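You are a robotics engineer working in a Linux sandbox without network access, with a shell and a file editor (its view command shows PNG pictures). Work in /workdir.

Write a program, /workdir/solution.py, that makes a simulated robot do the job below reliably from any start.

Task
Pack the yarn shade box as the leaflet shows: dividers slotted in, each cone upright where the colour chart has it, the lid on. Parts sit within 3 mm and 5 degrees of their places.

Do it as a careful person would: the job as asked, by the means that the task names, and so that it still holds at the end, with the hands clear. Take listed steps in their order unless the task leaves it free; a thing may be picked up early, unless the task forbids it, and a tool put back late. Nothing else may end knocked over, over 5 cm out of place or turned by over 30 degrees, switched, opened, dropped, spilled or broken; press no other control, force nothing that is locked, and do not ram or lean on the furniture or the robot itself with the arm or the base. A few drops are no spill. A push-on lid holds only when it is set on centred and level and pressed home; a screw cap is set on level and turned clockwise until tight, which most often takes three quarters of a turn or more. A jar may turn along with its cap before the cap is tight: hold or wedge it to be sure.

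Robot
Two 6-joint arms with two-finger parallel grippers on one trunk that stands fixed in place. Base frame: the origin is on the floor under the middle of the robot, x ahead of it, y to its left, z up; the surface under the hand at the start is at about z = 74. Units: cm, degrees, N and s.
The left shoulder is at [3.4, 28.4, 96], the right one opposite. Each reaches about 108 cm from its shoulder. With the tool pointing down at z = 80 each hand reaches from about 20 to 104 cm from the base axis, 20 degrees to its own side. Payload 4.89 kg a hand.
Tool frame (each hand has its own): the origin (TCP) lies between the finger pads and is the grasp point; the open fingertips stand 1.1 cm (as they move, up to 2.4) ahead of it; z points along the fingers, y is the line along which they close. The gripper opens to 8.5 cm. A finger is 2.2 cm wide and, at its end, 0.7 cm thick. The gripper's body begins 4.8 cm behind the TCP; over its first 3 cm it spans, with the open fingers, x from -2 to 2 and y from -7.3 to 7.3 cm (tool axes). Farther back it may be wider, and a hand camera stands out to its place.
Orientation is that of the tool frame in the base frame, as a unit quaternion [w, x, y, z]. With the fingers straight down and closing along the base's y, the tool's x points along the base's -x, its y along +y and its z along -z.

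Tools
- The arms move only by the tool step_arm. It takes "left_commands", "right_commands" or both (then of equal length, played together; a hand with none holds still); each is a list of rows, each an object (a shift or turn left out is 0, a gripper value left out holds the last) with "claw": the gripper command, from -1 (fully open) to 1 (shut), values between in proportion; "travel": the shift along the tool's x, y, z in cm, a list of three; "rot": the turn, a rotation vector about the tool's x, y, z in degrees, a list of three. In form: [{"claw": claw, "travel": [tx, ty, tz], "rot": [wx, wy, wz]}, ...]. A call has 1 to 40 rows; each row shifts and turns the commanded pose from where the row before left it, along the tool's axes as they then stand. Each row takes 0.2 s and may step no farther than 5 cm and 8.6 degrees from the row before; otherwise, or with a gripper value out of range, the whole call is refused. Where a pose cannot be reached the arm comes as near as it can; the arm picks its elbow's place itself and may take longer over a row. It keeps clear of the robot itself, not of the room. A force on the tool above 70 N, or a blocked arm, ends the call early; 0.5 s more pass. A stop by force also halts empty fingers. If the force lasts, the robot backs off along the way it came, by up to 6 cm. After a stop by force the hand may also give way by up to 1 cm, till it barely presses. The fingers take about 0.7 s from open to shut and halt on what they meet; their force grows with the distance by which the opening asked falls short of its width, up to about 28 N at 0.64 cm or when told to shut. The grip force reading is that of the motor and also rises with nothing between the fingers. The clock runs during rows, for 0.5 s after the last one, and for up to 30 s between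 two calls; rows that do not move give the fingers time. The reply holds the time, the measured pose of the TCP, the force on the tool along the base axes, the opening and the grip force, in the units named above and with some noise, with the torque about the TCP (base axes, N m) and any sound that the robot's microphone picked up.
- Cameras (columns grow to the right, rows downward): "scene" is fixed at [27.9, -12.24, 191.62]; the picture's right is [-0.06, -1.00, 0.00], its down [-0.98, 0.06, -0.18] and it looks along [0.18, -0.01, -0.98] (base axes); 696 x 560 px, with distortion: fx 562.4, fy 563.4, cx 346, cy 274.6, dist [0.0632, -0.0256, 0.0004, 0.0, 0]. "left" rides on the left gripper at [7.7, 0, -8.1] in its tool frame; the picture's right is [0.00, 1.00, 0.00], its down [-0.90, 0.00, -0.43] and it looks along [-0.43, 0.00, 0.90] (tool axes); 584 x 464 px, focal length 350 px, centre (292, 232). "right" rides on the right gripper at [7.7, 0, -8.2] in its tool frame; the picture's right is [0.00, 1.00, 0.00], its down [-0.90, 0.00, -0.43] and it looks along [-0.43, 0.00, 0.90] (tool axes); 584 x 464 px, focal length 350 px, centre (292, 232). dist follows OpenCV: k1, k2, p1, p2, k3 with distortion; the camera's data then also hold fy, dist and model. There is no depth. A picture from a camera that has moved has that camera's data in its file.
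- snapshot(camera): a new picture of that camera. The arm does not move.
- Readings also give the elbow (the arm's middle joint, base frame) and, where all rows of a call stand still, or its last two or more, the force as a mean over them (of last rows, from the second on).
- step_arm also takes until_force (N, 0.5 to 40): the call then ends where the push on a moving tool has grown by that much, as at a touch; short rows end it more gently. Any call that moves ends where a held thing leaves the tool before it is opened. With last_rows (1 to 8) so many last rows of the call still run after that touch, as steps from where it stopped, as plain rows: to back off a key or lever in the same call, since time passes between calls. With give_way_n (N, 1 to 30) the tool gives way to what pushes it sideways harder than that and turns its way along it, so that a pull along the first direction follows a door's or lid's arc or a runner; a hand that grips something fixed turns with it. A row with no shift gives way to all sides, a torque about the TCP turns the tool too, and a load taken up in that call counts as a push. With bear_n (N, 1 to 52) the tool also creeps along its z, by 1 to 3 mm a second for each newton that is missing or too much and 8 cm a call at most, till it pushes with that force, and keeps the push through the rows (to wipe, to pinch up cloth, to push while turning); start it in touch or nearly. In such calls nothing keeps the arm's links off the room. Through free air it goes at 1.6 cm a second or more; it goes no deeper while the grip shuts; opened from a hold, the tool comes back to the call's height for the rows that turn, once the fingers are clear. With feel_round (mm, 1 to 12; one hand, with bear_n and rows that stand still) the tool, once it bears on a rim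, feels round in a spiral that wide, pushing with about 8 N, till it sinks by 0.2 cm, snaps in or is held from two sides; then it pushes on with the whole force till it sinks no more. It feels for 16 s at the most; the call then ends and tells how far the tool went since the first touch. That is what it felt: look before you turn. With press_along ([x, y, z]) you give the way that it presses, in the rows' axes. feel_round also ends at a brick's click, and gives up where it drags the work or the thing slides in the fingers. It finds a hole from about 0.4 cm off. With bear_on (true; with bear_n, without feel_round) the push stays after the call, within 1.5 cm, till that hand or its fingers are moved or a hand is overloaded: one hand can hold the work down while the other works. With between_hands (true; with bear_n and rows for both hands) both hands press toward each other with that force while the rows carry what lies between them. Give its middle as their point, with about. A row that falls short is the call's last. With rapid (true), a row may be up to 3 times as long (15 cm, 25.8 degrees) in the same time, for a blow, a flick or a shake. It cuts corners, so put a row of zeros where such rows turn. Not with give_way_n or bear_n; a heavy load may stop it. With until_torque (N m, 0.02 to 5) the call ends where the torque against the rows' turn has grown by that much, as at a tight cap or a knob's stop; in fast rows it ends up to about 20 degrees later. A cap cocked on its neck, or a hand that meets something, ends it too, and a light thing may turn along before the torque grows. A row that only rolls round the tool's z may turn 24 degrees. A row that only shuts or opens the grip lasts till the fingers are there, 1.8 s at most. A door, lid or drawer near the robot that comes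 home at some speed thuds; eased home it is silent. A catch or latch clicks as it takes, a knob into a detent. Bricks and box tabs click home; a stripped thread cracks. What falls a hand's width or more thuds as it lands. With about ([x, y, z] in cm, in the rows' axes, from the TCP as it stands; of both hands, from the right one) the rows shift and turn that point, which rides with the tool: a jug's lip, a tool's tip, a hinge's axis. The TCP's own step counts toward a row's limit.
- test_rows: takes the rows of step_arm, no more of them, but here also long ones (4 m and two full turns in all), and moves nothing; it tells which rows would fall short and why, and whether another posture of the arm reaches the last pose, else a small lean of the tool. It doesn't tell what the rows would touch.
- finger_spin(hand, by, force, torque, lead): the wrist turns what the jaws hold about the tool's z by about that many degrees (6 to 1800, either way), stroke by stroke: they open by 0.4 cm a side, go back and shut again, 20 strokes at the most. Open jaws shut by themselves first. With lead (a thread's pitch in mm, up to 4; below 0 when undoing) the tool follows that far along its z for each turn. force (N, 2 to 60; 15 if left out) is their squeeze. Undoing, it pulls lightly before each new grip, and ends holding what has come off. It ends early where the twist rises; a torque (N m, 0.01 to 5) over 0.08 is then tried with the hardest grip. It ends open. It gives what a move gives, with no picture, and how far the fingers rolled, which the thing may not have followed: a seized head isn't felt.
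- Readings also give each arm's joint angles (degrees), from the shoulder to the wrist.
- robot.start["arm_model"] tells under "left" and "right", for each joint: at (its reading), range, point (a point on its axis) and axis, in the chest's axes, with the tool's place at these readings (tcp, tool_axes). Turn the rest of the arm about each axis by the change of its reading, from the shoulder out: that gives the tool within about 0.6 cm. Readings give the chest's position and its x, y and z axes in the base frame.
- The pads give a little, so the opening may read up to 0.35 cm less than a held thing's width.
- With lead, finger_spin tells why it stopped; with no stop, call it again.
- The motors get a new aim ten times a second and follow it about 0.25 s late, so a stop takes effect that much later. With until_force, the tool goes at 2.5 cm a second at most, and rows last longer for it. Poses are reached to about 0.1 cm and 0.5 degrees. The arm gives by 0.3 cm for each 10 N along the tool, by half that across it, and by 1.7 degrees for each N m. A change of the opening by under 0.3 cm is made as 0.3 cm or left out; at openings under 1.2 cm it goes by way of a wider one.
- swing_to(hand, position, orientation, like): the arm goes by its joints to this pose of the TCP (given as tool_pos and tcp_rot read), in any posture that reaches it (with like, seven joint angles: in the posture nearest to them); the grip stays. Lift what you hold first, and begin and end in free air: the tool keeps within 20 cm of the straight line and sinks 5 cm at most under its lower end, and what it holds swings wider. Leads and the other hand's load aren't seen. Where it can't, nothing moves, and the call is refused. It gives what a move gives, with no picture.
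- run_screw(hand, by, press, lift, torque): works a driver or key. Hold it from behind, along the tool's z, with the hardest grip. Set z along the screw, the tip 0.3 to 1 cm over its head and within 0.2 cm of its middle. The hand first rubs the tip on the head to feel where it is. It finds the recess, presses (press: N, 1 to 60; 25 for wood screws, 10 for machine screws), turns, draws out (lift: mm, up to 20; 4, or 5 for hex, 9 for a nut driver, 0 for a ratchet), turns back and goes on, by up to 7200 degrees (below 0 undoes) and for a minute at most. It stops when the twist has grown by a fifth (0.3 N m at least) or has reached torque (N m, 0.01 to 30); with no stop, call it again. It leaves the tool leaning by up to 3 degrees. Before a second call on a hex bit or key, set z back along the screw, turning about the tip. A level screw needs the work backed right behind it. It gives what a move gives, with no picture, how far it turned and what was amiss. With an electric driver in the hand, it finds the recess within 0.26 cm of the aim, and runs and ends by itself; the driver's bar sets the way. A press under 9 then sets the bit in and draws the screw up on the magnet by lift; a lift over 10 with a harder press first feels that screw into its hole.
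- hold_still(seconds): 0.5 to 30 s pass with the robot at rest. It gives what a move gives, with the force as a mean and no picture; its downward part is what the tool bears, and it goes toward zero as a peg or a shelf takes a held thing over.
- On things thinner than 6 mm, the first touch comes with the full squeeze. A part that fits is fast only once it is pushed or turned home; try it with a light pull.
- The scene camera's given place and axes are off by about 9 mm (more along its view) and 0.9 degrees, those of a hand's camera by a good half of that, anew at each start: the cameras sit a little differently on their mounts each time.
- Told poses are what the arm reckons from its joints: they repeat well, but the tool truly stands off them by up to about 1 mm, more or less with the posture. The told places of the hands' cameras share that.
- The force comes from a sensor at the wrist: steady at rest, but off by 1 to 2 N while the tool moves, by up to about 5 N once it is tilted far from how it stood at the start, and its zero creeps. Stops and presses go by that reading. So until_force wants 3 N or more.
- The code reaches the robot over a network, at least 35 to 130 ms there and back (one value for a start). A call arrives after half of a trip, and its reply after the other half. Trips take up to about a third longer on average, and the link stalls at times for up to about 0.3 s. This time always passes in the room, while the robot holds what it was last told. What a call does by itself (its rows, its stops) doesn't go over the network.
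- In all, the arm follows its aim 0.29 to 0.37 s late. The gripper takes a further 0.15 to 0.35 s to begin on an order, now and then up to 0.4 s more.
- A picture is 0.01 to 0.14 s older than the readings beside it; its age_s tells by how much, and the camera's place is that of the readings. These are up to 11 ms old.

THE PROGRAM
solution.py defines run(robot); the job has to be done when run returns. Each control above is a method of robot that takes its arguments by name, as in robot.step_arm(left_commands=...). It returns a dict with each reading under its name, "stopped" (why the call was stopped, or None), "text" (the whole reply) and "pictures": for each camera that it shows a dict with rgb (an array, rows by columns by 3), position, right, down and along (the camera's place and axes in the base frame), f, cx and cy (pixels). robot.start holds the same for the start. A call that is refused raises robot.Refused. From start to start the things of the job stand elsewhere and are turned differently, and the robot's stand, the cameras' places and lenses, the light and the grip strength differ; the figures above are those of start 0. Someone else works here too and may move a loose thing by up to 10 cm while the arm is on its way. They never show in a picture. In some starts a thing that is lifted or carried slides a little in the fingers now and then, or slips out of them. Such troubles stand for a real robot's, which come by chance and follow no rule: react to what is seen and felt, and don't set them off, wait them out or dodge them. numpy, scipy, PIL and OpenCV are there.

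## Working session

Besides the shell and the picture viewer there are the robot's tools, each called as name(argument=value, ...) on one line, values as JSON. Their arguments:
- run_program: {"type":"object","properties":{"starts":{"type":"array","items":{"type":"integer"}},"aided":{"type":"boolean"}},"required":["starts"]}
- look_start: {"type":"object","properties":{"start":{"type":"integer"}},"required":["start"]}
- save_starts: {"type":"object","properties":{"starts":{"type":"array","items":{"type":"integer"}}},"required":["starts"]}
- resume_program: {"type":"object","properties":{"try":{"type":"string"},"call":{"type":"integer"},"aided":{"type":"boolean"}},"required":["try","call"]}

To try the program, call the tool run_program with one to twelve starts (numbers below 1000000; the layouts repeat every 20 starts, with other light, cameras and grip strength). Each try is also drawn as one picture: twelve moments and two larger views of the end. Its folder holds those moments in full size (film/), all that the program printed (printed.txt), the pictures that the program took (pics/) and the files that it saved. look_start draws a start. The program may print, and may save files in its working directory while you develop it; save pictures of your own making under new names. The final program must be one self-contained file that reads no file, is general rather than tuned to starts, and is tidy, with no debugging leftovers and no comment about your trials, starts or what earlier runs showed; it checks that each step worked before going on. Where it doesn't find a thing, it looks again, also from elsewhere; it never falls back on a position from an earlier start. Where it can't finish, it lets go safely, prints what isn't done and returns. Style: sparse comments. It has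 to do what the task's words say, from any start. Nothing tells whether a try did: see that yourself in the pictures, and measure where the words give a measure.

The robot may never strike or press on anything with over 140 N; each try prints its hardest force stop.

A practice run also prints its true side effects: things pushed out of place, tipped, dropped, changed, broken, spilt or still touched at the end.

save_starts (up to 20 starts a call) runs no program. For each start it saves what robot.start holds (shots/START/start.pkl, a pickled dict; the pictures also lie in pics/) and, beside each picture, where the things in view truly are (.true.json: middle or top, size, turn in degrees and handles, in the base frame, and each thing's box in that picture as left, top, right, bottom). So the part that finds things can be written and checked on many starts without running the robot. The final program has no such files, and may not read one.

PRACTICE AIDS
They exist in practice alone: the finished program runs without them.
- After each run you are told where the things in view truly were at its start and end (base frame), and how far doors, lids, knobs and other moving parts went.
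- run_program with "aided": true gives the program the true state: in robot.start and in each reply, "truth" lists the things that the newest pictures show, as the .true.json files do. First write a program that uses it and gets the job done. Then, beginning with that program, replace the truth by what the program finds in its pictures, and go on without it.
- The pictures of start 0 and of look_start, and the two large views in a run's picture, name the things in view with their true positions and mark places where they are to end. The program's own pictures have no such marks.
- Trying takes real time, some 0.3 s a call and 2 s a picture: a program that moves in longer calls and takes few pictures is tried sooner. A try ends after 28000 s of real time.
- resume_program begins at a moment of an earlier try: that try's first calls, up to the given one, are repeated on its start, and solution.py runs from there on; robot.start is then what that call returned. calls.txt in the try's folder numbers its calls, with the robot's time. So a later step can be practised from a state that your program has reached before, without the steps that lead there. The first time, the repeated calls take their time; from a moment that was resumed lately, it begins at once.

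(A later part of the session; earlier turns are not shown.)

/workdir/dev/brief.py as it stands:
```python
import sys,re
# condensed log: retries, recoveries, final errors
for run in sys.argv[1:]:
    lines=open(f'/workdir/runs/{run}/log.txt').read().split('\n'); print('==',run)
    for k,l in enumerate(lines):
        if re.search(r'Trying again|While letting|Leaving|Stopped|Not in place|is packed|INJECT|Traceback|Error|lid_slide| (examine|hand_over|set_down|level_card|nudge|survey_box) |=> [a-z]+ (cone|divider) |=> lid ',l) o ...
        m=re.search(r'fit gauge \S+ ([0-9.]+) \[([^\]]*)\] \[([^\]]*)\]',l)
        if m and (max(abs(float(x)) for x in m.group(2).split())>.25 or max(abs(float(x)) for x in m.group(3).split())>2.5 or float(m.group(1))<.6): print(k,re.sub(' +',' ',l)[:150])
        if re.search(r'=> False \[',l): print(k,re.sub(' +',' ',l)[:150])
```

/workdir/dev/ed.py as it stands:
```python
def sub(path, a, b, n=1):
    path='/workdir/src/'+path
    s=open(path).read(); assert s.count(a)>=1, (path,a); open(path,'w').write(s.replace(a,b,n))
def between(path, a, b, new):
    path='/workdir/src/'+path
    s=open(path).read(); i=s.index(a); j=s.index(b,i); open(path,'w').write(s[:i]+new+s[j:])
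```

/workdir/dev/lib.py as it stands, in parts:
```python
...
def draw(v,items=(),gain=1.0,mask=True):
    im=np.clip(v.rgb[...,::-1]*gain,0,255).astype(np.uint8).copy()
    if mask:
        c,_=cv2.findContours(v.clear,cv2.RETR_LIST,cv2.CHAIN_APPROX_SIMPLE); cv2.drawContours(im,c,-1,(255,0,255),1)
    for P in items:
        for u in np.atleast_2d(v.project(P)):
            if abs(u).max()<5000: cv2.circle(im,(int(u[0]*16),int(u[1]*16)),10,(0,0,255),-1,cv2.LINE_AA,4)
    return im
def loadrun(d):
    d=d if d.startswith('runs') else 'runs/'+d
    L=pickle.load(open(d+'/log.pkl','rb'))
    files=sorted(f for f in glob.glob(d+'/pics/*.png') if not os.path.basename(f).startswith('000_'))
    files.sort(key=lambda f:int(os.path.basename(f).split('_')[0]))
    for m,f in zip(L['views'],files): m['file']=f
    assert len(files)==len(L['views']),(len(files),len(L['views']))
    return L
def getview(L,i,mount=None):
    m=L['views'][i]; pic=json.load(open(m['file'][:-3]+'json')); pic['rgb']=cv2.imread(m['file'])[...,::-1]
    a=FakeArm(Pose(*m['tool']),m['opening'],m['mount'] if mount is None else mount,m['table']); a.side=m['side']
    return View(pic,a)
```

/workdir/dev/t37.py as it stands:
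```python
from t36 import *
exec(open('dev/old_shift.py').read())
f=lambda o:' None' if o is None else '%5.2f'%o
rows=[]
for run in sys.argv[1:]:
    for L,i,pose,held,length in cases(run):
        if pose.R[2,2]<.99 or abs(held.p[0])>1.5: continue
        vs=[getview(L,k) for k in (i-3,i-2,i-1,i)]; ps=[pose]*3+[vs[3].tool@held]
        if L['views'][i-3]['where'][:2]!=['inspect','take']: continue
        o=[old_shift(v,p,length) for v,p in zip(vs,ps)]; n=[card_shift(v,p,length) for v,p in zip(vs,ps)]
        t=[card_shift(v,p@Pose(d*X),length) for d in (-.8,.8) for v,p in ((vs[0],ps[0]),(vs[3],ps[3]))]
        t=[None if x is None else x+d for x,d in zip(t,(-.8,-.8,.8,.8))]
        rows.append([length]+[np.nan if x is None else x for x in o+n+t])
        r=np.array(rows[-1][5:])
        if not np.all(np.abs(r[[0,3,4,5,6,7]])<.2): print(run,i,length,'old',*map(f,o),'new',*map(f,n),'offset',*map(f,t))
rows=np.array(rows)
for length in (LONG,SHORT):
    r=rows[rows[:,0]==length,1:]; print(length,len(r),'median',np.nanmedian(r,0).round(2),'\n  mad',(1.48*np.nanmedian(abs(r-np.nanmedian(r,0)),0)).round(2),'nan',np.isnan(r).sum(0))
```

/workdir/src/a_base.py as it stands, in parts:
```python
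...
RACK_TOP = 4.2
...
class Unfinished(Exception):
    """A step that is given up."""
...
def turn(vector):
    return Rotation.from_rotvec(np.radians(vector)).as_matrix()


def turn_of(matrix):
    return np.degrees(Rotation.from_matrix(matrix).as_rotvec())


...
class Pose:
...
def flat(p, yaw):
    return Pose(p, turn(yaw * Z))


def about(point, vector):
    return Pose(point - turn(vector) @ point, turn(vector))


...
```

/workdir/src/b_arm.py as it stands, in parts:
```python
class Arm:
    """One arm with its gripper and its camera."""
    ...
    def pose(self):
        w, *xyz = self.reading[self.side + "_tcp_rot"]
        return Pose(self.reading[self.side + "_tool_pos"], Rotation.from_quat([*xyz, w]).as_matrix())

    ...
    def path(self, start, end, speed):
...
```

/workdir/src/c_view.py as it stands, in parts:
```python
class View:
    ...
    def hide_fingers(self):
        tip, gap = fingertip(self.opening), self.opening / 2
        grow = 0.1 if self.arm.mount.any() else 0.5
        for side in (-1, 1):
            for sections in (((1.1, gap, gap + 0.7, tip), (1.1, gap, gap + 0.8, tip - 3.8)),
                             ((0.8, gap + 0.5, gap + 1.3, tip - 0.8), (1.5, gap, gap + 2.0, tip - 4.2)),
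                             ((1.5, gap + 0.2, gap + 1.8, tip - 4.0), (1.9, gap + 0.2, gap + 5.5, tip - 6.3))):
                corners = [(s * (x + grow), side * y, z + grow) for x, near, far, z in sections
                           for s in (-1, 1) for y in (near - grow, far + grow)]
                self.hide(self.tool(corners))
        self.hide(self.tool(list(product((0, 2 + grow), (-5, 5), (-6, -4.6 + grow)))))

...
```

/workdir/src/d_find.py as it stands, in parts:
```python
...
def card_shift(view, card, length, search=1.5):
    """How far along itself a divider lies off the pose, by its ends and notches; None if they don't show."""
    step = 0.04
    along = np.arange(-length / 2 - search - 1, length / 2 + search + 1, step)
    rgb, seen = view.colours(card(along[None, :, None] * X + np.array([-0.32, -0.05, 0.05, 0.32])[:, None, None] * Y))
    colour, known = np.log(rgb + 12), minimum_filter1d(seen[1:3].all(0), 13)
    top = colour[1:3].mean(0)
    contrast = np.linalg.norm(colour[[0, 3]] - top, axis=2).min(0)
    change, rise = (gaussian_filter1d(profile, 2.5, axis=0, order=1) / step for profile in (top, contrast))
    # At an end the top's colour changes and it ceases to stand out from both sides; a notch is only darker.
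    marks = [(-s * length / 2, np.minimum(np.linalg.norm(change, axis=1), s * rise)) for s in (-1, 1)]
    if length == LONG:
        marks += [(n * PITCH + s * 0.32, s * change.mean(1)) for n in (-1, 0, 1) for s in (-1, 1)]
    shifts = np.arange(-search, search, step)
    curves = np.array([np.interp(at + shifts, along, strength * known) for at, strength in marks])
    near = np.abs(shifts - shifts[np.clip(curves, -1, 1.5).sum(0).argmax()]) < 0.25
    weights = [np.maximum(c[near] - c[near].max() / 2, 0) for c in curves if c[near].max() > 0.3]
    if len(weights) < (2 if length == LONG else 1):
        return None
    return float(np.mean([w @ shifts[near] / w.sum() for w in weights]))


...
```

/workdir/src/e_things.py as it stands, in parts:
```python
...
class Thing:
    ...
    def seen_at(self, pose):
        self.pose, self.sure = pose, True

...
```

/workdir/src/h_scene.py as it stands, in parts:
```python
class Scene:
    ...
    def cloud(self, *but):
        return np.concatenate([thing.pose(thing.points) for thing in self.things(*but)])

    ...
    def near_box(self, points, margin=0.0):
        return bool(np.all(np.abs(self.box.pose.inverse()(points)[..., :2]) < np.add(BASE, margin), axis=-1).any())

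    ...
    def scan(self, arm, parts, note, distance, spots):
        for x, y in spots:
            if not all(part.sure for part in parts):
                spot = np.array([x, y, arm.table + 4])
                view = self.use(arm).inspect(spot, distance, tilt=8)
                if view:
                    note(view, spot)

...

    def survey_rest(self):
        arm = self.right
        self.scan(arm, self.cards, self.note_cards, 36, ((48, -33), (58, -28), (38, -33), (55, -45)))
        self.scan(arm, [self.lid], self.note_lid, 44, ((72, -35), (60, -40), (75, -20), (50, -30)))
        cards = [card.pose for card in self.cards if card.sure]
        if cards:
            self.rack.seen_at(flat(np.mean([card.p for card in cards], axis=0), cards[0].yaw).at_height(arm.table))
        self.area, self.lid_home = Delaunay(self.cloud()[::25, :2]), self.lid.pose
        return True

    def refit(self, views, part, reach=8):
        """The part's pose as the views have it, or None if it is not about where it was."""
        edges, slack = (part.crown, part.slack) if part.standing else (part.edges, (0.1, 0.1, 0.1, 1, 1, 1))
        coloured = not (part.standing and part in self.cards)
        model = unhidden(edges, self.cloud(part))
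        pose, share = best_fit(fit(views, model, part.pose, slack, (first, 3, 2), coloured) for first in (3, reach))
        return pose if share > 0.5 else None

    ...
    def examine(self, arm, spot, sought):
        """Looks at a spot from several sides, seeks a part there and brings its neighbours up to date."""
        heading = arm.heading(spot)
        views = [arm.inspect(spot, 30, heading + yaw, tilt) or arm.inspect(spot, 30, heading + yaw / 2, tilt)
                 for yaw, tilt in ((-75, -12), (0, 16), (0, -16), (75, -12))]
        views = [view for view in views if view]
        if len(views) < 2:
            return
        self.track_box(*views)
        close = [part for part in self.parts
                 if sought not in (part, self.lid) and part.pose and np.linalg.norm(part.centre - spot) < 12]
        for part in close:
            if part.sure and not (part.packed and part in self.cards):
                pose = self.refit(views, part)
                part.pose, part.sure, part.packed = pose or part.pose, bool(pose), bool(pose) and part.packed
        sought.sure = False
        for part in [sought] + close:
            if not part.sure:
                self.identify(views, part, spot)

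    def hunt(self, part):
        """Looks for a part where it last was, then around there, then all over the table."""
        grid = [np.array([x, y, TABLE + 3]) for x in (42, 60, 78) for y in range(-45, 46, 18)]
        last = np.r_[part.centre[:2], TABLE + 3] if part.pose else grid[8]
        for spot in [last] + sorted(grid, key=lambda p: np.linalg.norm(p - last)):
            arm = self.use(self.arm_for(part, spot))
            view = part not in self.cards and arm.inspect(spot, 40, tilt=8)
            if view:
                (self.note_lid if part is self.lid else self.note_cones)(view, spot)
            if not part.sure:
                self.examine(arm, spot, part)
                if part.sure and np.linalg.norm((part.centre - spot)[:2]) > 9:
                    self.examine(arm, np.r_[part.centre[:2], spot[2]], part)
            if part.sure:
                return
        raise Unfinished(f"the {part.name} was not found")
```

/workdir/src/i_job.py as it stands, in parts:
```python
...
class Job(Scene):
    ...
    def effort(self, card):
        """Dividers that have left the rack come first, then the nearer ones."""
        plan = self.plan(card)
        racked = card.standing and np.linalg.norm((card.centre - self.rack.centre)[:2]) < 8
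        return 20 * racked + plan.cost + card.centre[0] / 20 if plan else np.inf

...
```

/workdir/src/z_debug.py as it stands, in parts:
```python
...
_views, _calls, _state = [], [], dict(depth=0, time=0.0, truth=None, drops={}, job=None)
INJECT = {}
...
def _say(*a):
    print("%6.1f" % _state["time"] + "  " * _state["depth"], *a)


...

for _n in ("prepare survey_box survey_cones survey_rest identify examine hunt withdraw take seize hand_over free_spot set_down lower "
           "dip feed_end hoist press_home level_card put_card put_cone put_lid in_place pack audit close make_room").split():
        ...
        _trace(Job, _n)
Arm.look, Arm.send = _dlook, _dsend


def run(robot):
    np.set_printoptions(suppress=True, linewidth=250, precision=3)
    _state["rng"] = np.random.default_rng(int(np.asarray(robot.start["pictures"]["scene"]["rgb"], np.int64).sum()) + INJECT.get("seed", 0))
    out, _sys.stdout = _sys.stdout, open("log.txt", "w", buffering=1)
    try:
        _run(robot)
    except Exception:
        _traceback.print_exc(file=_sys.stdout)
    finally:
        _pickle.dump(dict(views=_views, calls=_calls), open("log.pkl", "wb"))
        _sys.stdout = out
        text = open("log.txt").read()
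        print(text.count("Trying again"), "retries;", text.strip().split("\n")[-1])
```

View /workdir/dev/a.png

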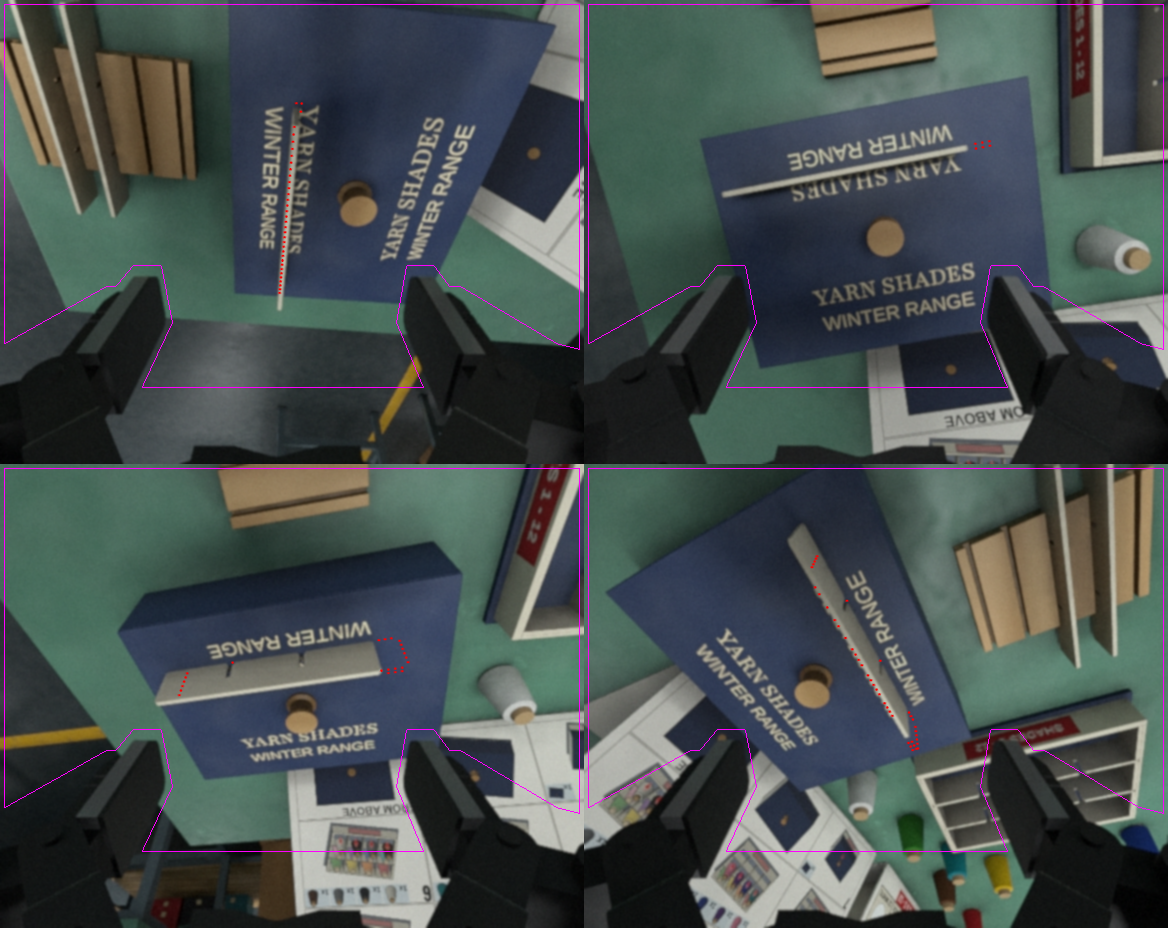

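```bash
cd /workdir; python3 - <<'E'
import sys; sys.path.insert(0,'dev')
from ed import *
sub('c_view.py',"product((0, 2 + grow), (-5, 5), (-6, -4.6 + grow))","product((0, 1.8 + grow), (-4, 4), (-6, grow - 4.8))")
E
cat > dev/t39.py <<'E'
from lib import *
ims=[]
for run in ('017_start21','017_start25','017_start33','017_start38','016_start7','016_start10'):
    L=loadrun(run)
    for w in ('put_card','put_cone','inspect'):
        i=[k for k,m in enumerate(L['views']) if m['where'][0]==w and m['mount'].any()]
        if i: ims.append(draw(getview(L,i[min(2,len(i)-1)]),gain=2.2)[300:])
        else: ims.append(ims[-1]*0)
cv2.imwrite('dev/a.png',np.vstack([np.hstack(ims[k:k+3]) for k in range(0,18,3)]))
E
python3 dev/t39.py; python3 dev/t37.py $(ls runs | grep -E '^01[67]_')
```

```text
017_start21 27 23.2 old  0.00 -0.11 -0.26 -0.23 new  0.00 -0.11 -0.26 -0.22 offset  0.00 -0.22  0.00 -0.22
23.2 18 median [ 0.   -0.02 -0.02 -0.05 -0.   -0.02 -0.02 -0.05 -0.   -0.05 -0.   -0.05] 
  mad [0.   0.02 0.07 0.06 0.   0.03 0.07 0.06 0.   0.06 0.   0.06] nan [0 0 0 0 0 0 0 0 0 0 0 0]
16.6 35 median [-0.   -0.08 -0.01 -0.01  0.   -0.08 -0.01 -0.01  0.   -0.01  0.   -0.01] 
  mad [0.   0.04 0.06 0.06 0.01 0.03 0.04 0.09 0.01 0.09 0.01 0.09] nan [0 0 0 0 0 0 2 0 0 0 0 0]
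```

View /workdir/dev/a.png

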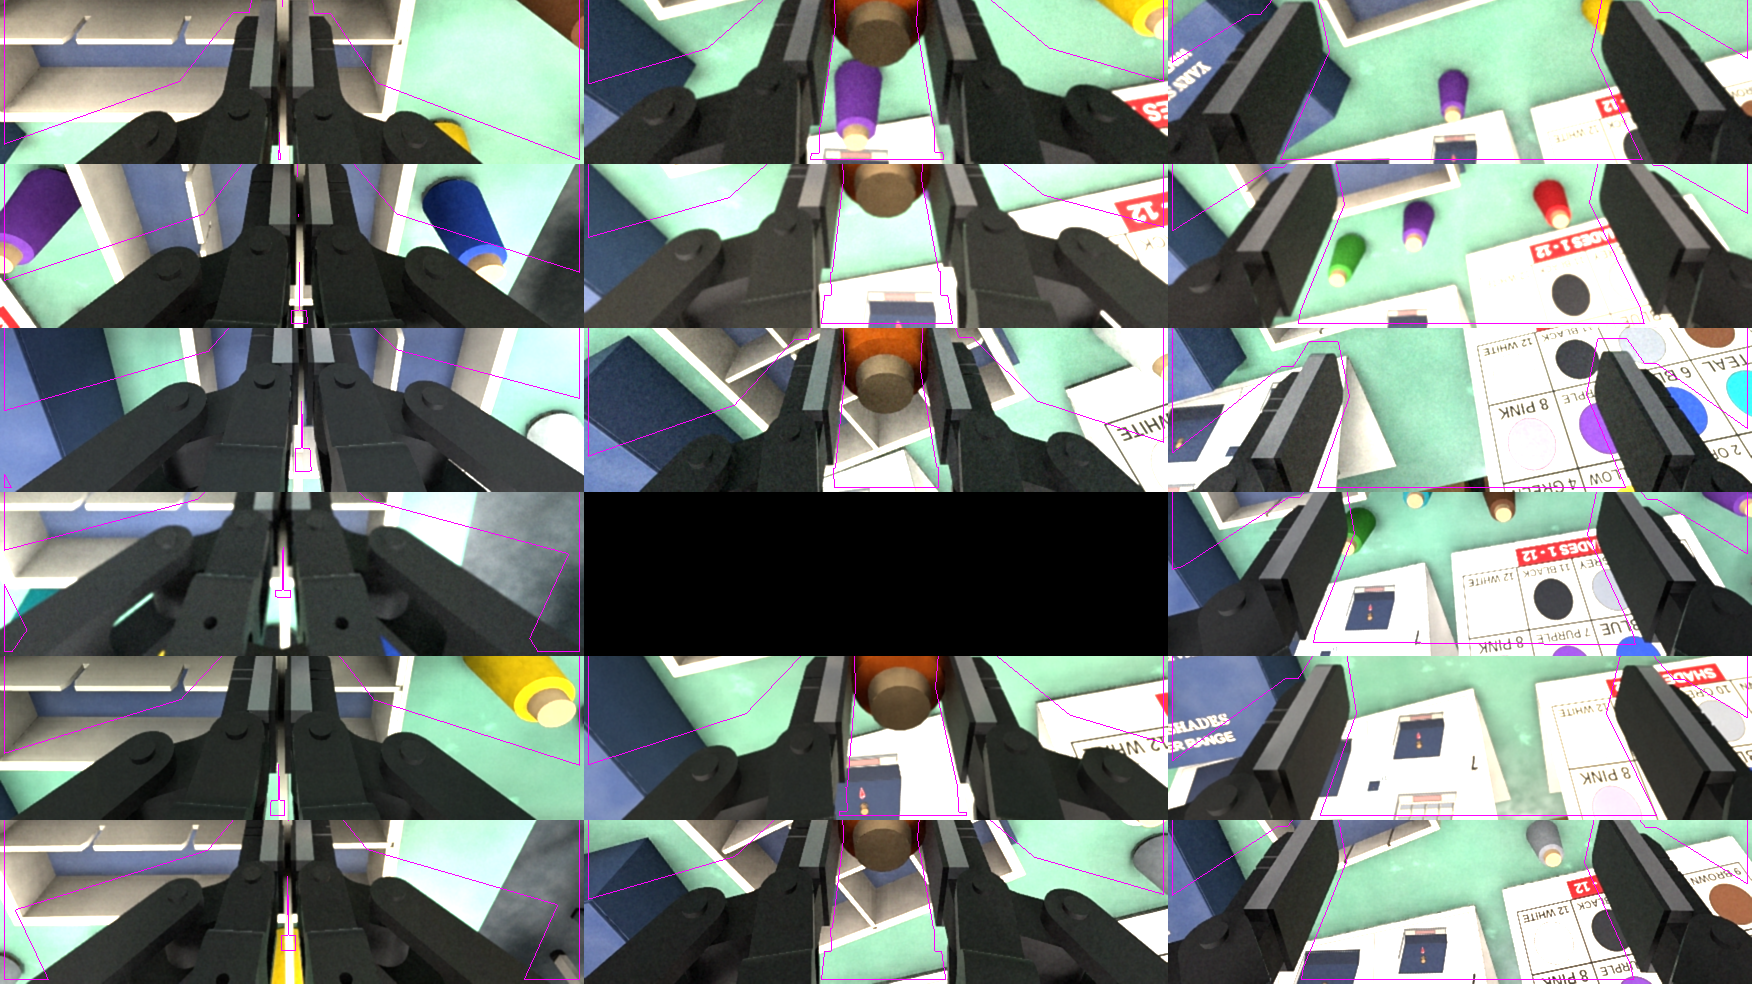

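```bash
cd /workdir; python3 - <<'E'
import sys; sys.path.insert(0,'dev')
from ed import *
sub('d_find.py',"minimum_filter1d(seen[1:3].all(0), 13)","minimum_filter1d(seen.all(0), 13)")
between('h_scene.py',"    def survey_rest(self):","    def refit(",'''    def racked(self, part):
        if part not in self.cards or not part.pose or self.near_box(part.pose.p):
            return False
        return part.standing and abs(part.pose.p[2] - self.right.table - RACK_TOP) < 0.4

    def survey_rack(self, x, y):
        """Finds the dividers in the rack afresh, since they move with it."""
        for card in filter(self.racked, self.cards):
            card.sure = False
        self.scan(self.right, self.cards, self.note_cards, 36, ((x, y), (x + 10, y + 5), (x - 10, y), (x + 7, y - 12)))
        poses = [card.pose for card in self.cards if card.sure and self.racked(card)]
        if poses:
            middle = np.mean([pose.p for pose in poses], axis=0)
            self.rack.seen_at(flat(middle - RACK_TOP * Z, poses[0].yaw))

    def survey_rest(self):
        self.survey_rack(48, -33)
        self.scan(self.right, [self.lid], self.note_lid, 44, ((72, -35), (60, -40), (75, -20), (50, -30)))
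        self.area, self.lid_home = Delaunay(self.cloud()[::25, :2]), self.lid.pose
        return True

''')
sub('h_scene.py','''        for spot in [last] + sorted(grid, key=lambda p: np.linalg.norm(p - last)):
            arm =''','''        if self.racked(part):
            self.survey_rack(*last[:2])
        for spot in [last] + sorted(grid, key=lambda p: np.linalg.norm(p - last)):
            if part.sure:
                return
            arm =''')
sub('h_scene.py','''            if part.sure:
                return
        raise Unfinished(f"the {part.name} was not found")''','''        if not part.sure:
            raise Unfinished(f"the {part.name} was not found")''')
sub('i_job.py','''        racked = card.standing and np.linalg.norm((card.centre - self.rack.centre)[:2]) < 8
        return 20 * racked + plan.cost''','''        return 20 * self.racked(card) + plan.cost''')
sub('z_debug.py','''Arm.look, Arm.send = _dlook, _dsend
''','''Arm.look, Arm.send = _dlook, _dsend
_take = Job.take


def _dtake(self, part):
    rng = _state["rng"]
    _state["takes"] = n = _state.get("takes", 0) + 1
    plan = _state.setdefault("stale", dict(rack=rng.integers(1, 6), box=rng.integers(1, 16), lid=rng.integers(8, 16)))
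    for key, things in (("rack", [self.rack] + [c for c in self.cards if self.racked(c)]), ("lid", [self.lid]),
                        ("box", [self.box] + [p for p in self.parts if p.packed])):
        if INJECT.get("stale") and plan[key] == n:
            shift = turn(rng.uniform(0, 360) * Z) @ X * rng.uniform(2, 10)
            move = Pose(shift) @ about(things[0].pose.p, rng.uniform(-20, 20) * Z)
            _say("INJECT stale", key, shift.round(1), turn_of(move.R).round(0))
            for t in things:
                t.pose = move @ t.pose
    return _take(self, part)


Job.take = _dtake
''')
sub('z_debug.py','"prepare survey_box survey_cones survey_rest identify','"prepare survey_box survey_cones survey_rest survey_rack identify')
E
sed -i 's/if m and (max/if m and 0 and (max/' dev/brief.py
python3 dev/t37.py $(ls runs | grep -E '^01[3-7]_'); ./build.sh 'stale=1'
```

```text
013_start3 43 23.2 old  0.00 -0.01 -0.07  0.67 new -0.00 -0.01 -0.07  0.67 offset -0.00  0.61 -0.00  0.67
015_start6 31 16.6 old -0.00 -0.05 -0.06 -0.17 new  0.01 -0.05 -0.05 -0.25 offset  0.01 -0.25  0.01 -0.25
015_start6 43 16.6 old -0.00 -0.10 -0.13 -0.22 new  0.03 -0.10 -0.19 -0.24 offset  0.03 -0.24  0.03 -0.24
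017_start21 27 23.2 old  0.00 -0.11 -0.26 -0.23 new  0.00 -0.11 -0.26 -0.22 offset  0.00 -0.22  0.00 -0.22
23.2 44 median [ 0.   -0.01  0.   -0.03 -0.   -0.    0.   -0.04 -0.   -0.04 -0.   -0.04] 
  mad [0.   0.02 0.07 0.05 0.   0.02 0.07 0.06 0.   0.06 0.   0.06] nan [0 0 0 0 0 0 0 0 0 0 0 0]
16.6 63 median [-0.   -0.06 -0.01 -0.02  0.   -0.06 -0.01 -0.01  0.   -0.01  0.   -0.01] 
  mad [0.   0.03 0.05 0.08 0.01 0.04 0.05 0.1  0.01 0.1  0.01 0.1 ] nan [0 0 0 0 0 0 2 0 0 0 0 0]
```

run_program(starts=[38,25,22,26])

```text
start 38: the program ran to its end; ended at 890 s after 482 calls; force stops 0; side effects: none; picture: runs/018_start38/film.png
truly, at the start (base frame, cm): shade box middle [60.9, -11.5, 76.2], turned -3.0 degrees; long divider middle [56.8, -37.1, 76.4], turned -90.0 degrees; long divider middle [59.8, -37.1, 76.4], turned -90.0 degrees; short divider middle [47.8, -37.0, 76.4], turned -90.0 degrees; short divider middle [50.8, -37.1, 76.4], turned -90.0 degrees; short divider middle [53.8, -37.1, 76.4], turned -90.0 degrees; sample cone middle [78.3, 30.0, 77.0], turned -3.0 degrees; sample cone middle [56.9, 37.0, 77.0], turned -85.0 degrees; sample cone middle [68.9, 10.3, 77.0], turned 91.0 degrees; sample cone middle [77.9, -6.8, 77.0], turned 1.0 degrees; sample cone middle [74.3, 2.7, 77.0], turned -94.0 degrees; sample cone middle [47.3, 10.3, 77.0], turned -113.0 degrees; sample cone middle [85.3, 37.7, 77.0], turned -66.0 degrees; sample cone middle [58.8, 24.1, 77.0], turned 117.0 degrees; sample cone middle [78.5, 11.5, 77.0], turned 139.0 degrees; sample cone middle [49.8, 33.7, 77.0], turned 149.0 degrees
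truly, at the end (base frame, cm): shade box middle [59.8, -13.1, 76.2], turned -11.0 degrees; long divider middle [60.4, -10.3, 76.6], turned -11.0 degrees; long divider middle [59.3, -15.9, 76.6], turned -11.0 degrees; short divider middle [54.2, -12.1, 76.6], turned 79.0 degrees; short divider middle [65.4, -14.2, 76.6], turned 79.0 degrees; short divider middle [59.8, -13.1, 76.6], turned 79.0 degrees; sample cone middle [58.1, -7.0, 77.8], turned -127.0 degrees; sample cone middle [63.7, -8.0, 77.8], turned 18.0 degrees; sample cone middle [69.3, -9.1, 77.8], turned 35.0 degrees; sample cone middle [51.4, -11.5, 77.8], turned -120.0 degrees; sample cone middle [57.0, -12.6, 77.8], turned -123.0 degrees; sample cone middle [62.6, -13.7, 77.8], turned -121.0 degrees; sample cone middle [68.3, -14.7, 77.8], turned 92.0 degrees; sample cone middle [50.4, -17.2, 77.8], turned 127.0 degrees; sample cone middle [56.0, -18.3, 77.8], turned 139.0 degrees; sample cone middle [61.6, -19.3, 77.8], turned 53.0 degrees
3 retries; The box is packed.

start 25: the program ran to its end; ended at 788 s after 425 calls; force stops 0; side effects: none; picture: runs/018_start25/film.png
truly, at the start (base frame, cm): shade box middle [69.0, -5.0, 76.2], turned -90.0 degrees; long divider middle [61.3, -33.3, 76.4], turned -87.0 degrees; long divider middle [64.3, -33.1, 76.4], turned -87.0 degrees; short divider middle [52.4, -33.7, 76.4], turned -87.0 degrees; short divider middle [55.4, -33.6, 76.4], turned -87.0 degrees; short divider middle [58.4, -33.4, 76.4], turned -87.0 degrees; sample cone middle [84.7, 16.7, 77.0], turned -123.0 degrees; sample cone middle [59.5, 33.9, 77.0], turned -100.0 degrees; sample cone middle [63.0, 45.8, 77.0], turned -67.0 degrees; sample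 cone middle [85.2, -10.3, 77.0], turned 179.0 degrees; sample cone middle [79.9, 34.5, 77.0], turned 26.0 degrees; sample cone middle [55.2, 1.1, 77.0], turned -163.0 degrees; sample cone middle [82.9, 0.0, 77.0], turned 100.0 degrees; sample cone middle [50.3, 25.8, 77.0], turned 130.0 degrees; sample cone middle [56.1, 11.7, 77.0], turned -168.0 degrees; sample cone middle [62.1, 19.2, 77.0], turned -158.0 degrees
truly, at the end (base frame, cm): shade box middle [69.0, -5.1, 76.2], turned -90.0 degrees; long divider middle [71.9, -5.1, 76.6], turned 90.0 degrees; long divider middle [66.2, -5.1, 76.6], turned 90.0 degrees; short divider middle [69.0, -5.0, 76.6], turned 0.0 degrees; short divider middle [69.1, -10.8, 76.6], turned 0.0 degrees; sample cone middle [74.8, -7.9, 77.8], turned -112.0 degrees; sample cone middle [74.8, -13.7, 77.8], turned 164.0 degrees; sample cone middle [69.0, -8.0, 77.8], turned 85.0 degrees; sample cone middle [69.0, -13.6, 77.8], turned 160.0 degrees; sample cone middle [63.3, -2.3, 77.8], turned -173.0 degrees; sample cone middle [63.3, -7.9, 77.8], turned 158.0 degrees; sample cone middle [63.2, -13.7, 77.8], turned 136.0 degrees; box lid middle [69.0, -5.1, 79.3], turned -90.0 degrees; strip rack middle [58.3, -33.4, 74.8], turned -87.0 degrees
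3 retries; The box is packed.

start 22: the program ran to its end; ended at 789 s after 437 calls; force stops 0; side effects: none; picture: runs/018_start22/film.png
truly, at the start (base frame, cm): shade box middle [55.3, -10.5, 76.2], turned 171.0 degrees; long divider middle [49.1, -37.7, 76.4], turned -86.0 degrees; long divider middle [52.1, -37.5, 76.4], turned -86.0 degrees; short divider middle [40.2, -38.4, 76.4], turned -86.0 degrees; short divider middle [43.2, -38.2, 76.4], turned -86.0 degrees; short divider middle [46.1, -37.9, 76.4], turned -86.0 degrees; sample cone middle [70.6, 46.8, 77.0], turned -24.0 degrees; sample cone middle [69.1, 24.6, 77.0], turned 175.0 degrees; sample cone middle [51.4, 23.1, 77.0], turned -167.0 degrees; sample cone middle [71.3, 35.7, 77.0], turned 5.0 degrees; sample cone middle [77.8, 14.5, 77.0], turned 94.0 degrees; sample cone middle [53.3, 9.0, 77.0], turned 150.0 degrees; sample cone middle [45.0, 38.7, 77.0], turned 41.0 degrees; sample cone middle [45.1, 9.9, 77.0], turned -98.0 degrees; sample cone middle [59.5, 38.5, 77.0], turned 112.0 degrees; sample cone middle [41.6, 25.7, 77.0], turned 175.0 degrees
truly, at the end (base frame, cm): shade box middle [55.1, -10.4, 76.2], turned 171.0 degrees; long divider middle [54.6, -13.3, 76.6], turned -9.0 degrees; long divider middle [55.5, -7.6, 76.6], turned -9.0 degrees; short divider middle [60.7, -11.3, 76.6], turned 81.0 degrees; short divider middle [55.1, -10.4, 76.6], turned 81.0 degrees; short divider middle [49.4, -9.5, 76.6], turned 81.0 degrees; sample cone middle [62.6, -17.4, 77.8], turned -78.0 degrees; sample cone middle [57.0, -16.5, 77.8], turned 121.0 degrees; sample cone middle [51.4, -15.6, 77.8], turned -177.0 degrees; sample cone middle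 [45.7, -14.7, 77.8], turned -19.0 degrees; sample cone middle [57.9, -10.9, 77.8], turned 111.0 degrees; sample cone middle [52.3, -9.9, 77.8], turned -13.0 degrees; sample cone middle [46.7, -9.1, 77.8], turned -107.0 degrees; sample cone middle [64.4, -6.1, 77.8], turned 103.0 degrees; sample cone middle [58.8, -5.3, 77.8], turned 91.0 degrees; sample cone middle [53.2, -4.4, 77.8], turned 41.0 degrees
3 retries; The box is packed.

start 26: the program ran to its end; ended at 795 s after 415 calls; force stops 0; side effects: none; picture: runs/018_start26/film.png
truly, at the start (base frame, cm): shade box middle [49.2, 5.0, 76.2], turned 169.0 degrees; long divider middle [45.7, -33.5, 76.4], turned -93.0 degrees; long divider middle [48.7, -33.6, 76.4], turned -93.0 degrees; short divider middle [36.7, -33.1, 76.4], turned -93.0 degrees; short divider middle [39.7, -33.2, 76.4], turned -93.0 degrees; short divider middle [42.7, -33.4, 76.4], turned -93.0 degrees; sample cone middle [61.1, 38.9, 77.0], turned 174.0 degrees; sample cone middle [57.5, 30.1, 77.0], turned -153.0 degrees; sample cone middle [69.6, -1.9, 77.0], turned -50.0 degrees; sample cone middle [71.7, 45.7, 77.0], turned -85.0 degrees; sample cone middle [63.5, 52.9, 77.0], turned 13.0 degrees; sample cone middle [37.2, 22.8, 77.0], turned -97.0 degrees; sample cone middle [44.7, 22.7, 77.0], turned -39.0 degrees; sample cone middle [46.9, 54.2, 77.0], turned 88.0 degrees; sample cone middle [37.3, 42.3, 77.0], turned -72.0 degrees; sample cone middle [44.1, 40.5, 77.0], turned 95.0 degrees
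truly, at the end (base frame, cm): shade box middle [49.1, 4.9, 76.2], turned 169.0 degrees; long divider middle [48.5, 2.1, 76.6], turned -11.0 degrees; long divider middle [49.7, 7.7, 76.6], turned -11.0 degrees; short divider middle [54.7, 3.8, 76.6], turned 78.0 degrees; short divider middle [49.2, 4.9, 76.6], turned 79.0 degrees; short divider middle [43.6, 6.0, 76.6], turned 79.0 degrees; sample cone middle [56.3, -2.5, 77.8], turned 117.0 degrees; sample cone middle [50.7, -1.3, 77.8], turned 151.0 degrees; sample cone middle [45.2, -0.1, 77.8], turned -31.0 degrees; sample cone middle [39.5, 0.9, 77.8], turned -126.0 degrees; sample cone middle [52.0, 4.3, 77.8], turned -138.0 degrees; sample cone middle [46.3, 5.4, 77.8], turned -50.0 degrees; sample cone middle [40.8, 6.5, 77.8], turned 31.0 degrees; sample cone middle [58.6, 8.8, 77.8], turned -99.0 degrees; sample cone middle [53.1, 9.9, 77.8], turned 113.0 degrees; sample cone middle [47.4, 11.0, 77.8], turned 58.0 degrees
2 retries; The box is packed.
```

```bash
cd /workdir; python3 dev/brief.py 018_start38 018_start25 018_start22 018_start26 | cut -c1-160; grep -n "track_box" runs/018_start38/log.txt | awk '{print}' | cut -c1-140 | head -24
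```

```text
== 018_start38
1  3.0 survey_box left
6  47.2 survey_box right
59  143.1 level_card right P[0. 2.85 4.4 ][0. 0. 0.]
60 Trying again: the divider missed the box's rim
62  148.1 set_down right
69  161.8 examine right [ 69.2 -39.2 77. ] long divider
77  174.4 => long divider True (array([ 69.19, -39.06, 82.44]), 'up', array([0., 0., 1.]), 'yaw -89') None
96  202.3 level_card right P[0. 2.85 4.4 ][0. 0. 0.]
128  237.8 INJECT stale box [-3.7 -4.3 0. ] [ 0. 0. 11.]
141  261.0 survey_box right
216  354.3 INJECT stale rack [ 2.3 -1.4 0. ] [ 0. 0. -9.]
255 Trying again: the short divider is not where it was
468  626.0 INJECT stale lid [ 9.4 -2.9 0. ] [ 0. 0. 12.]
666 Trying again: the lid is not where it was
732  852.5 lid_slide P[-0.03 0. -0.3 ][ 0. -0. -0.]
746  870.6 examine right [ 60. -13.1 77. ] lid
750  885.0 => lid True (array([ 59.89, -13.18, 79.27]), 'up', array([0., 0., 1.]), 'yaw 170') None
755 The box is packed.
== 018_start25
1  3.5 survey_box left
6  40.0 survey_box right
129  220.5 INJECT stale rack [-3.2 -0. 0. ] [ 0. 0. 11.]
131 Trying again: the short divider is not where it was
263  363.3 INJECT stale lid [ 1. -4.4 0. ] [ 0. 0. -0.]
336  444.4 INJECT stale box [-3.1 -5.9 0. ] [0. 0. 4.]
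352  461.4 survey_box left
588 Trying again: the lid is not where it was
655 Trying again: the lid is stuck
721  750.1 lid_slide P[-0.01 0.01 -0.01][0.1 0. 0. ]
736  768.4 examine right [69.1 -5.1 77. ] lid
740  782.6 => lid True (array([69.01, -5.05, 79.28]), 'up', array([0., 0., 1.]), 'yaw 90') None
745 The box is packed.
== 018_start22
1  3.4 survey_box left
6  48.6 survey_box right
81  168.3 level_card right P[ 0. -2.85 4.4 ][ 0. 0. 180.]
113  203.8 INJECT stale rack [2.4 0.8 0. ] [ 0. 0. -16.]
115 Trying again: the short divider is not where it was
307  417.9 INJECT stale lid [ 9.2 -2.6 0. ] [ 0. 0. 15.]
356  472.1 INJECT stale box [6.2 6.7 0. ] [ 0. 0. -12.]
363 Trying again: the teal cone is not where it was
383  501.9 survey_box left
619 Trying again: the lid is not where it was
685  754.4 lid_slide P[-0.06 0.01 -0.01][ 0.1 0. -0. ]
698  770.3 examine right [ 55.1 -10.4 77. ] lid
702  784.1 => lid True (array([ 54.99, -10.38, 79.24]), 'up', array([0., 0., 1.]), 'yaw 171') None
707 The box is packed.
== 018_start26
1  3.4 survey_box left
6  41.5 survey_box right
176  288.6 INJECT stale rack [ 4.9 -0.7 0. ] [ 0. 0. -6.]
178 Trying again: the short divider is not where it was
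344  471.6 INJECT stale box [-1.6 6.8 0. ] [ 0. 0. -15.]
360  490.2 survey_box left
399  536.5 INJECT stale lid [-5. 7.3 0. ] [ 0. 0. -19.]
597 Trying again: the lid is not where it was
663  758.3 lid_slide P[ 0.05 -0. -0.01][-0. -0. -0.]
676  774.6 examine right [49.1 4.9 77. ] lid
680  789.2 => lid True (array([49.11, 4.91, 79.28]), 'up', array([0., 0., 1.]), 'yaw 168') None
685 The box is packed.
26: 103.3     fit track_box [v24] 1.00 [-0.02 -0.01  0.  ] [0. 0. 0.] [ 60.97 -11.52  74.02]
71: 174.4       fit track_box [v25,v26,v27,v28] 0.98 [-0.89 -1.86  0.  ] [ 0.   0.  -7.6] [ 59.98 -13.32  74.02]
91: 196.1     fit track_box [v32] 0.99 [0.   0.03 0.  ] [ 0.  0. -0.] [ 59.99 -13.3   74.02]
100: 209.2     fit track_box [v33] 0.99 [-0.06  0.01  0.  ] [0. 0. 0.] [ 59.94 -13.27  74.02]
119: 237.8     fit track_box [v34] 1.00 [0.04 0.06 0.  ] [0. 0. 0.] [ 59.98 -13.22  74.02]
141: 261.0     fit track_box [v38] 0.07 [-1.13 -0.7   0.  ] [ 0.   0.  -8.2] [ 55.17 -18.19  74.02]
144: 268.5     fit track_box [v40] 0.99 [-0.02  0.01  0.  ] [ 0.  0. -0.] [ 59.94 -13.24  74.02]
170: 306.1     fit track_box [v41] 0.99 [-0.04  0.08  0.  ] [ 0.   0.  -0.1] [ 59.92 -13.15  74.02]
191: 331.7     fit track_box [v45] 0.98 [-0.04  0.    0.  ] [0. 0. 0.] [ 59.88 -13.14  74.02]
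207: 354.3     fit track_box [v46] 1.00 [ 0.   -0.01  0.  ] [0. 0. 0.] [ 59.88 -13.15  74.02]
229: 378.4     fit track_box [v50] 0.96 [ 0.01 -0.03  0.  ] [0.  0.  0.1] [ 59.89 -13.17  74.02]
245: 401.1     fit track_box [v51] 1.00 [ 0.02 -0.01  0.  ] [ 0.  0. -0.] [ 59.9  -13.19  74.02]
274: 431.2     fit track_box [v57] 0.99 [-0.04  0.02  0.  ] [0. 0. 0.] [ 59.86 -13.15  74.02]
290: 454.0     fit track_box [v58] 0.99 [ 0.01 -0.04  0.  ] [ 0.  0. -0.] [ 59.86 -13.2   74.02]
299: 464.9   fit track_box [v59,v60,v61] 0.99 [0.01 0.04 0.  ] [0. 0. 0.] [ 59.88 -13.16  74.02]
339: 485.6       fit track_box [v64] 0.97 [-0.08 -0.03  0.  ] [ 0.  0. -0.] [ 59.8  -13.18  73.99]
341: 495.8       fit track_box [v65] 0.98 [0.01 0.04 0.  ] [0. 0. 0.] [ 59.82 -13.14  73.99]
363: 512.6       fit track_box [v68] 1.00 [0.   0.02 0.  ] [ 0.  0. -0.] [ 59.83 -13.12  73.99]
365: 523.0       fit track_box [v69] 0.99 [ 0.   -0.01  0.  ] [0. 0. 0.] [ 59.83 -13.14  73.99]
387: 539.1       fit track_box [v72] 1.00 [-0.02  0.05  0.  ] [ 0.  0. -0.] [ 59.81 -13.09  73.99]
389: 548.8       fit track_box [v73] 1.00 [-0.   -0.04  0.  ] [0. 0. 0.] [ 59.81 -13.12  73.99]
411: 565.2       fit track_box [v76] 0.98 [ 0.04 -0.02  0.  ] [ 0.  0. -0.] [ 59.84 -13.15  73.99]
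413: 575.5       fit track_box [v77] 0.99 [-0.02  0.03  0.  ] [0. 0. 0.] [ 59.82 -13.12  73.99]
435: 590.2       fit track_box [v80] 0.97 [-0.01 -0.05  0.  ] [ 0.  0. -0.] [ 59.8  -13.17  73.99]
```

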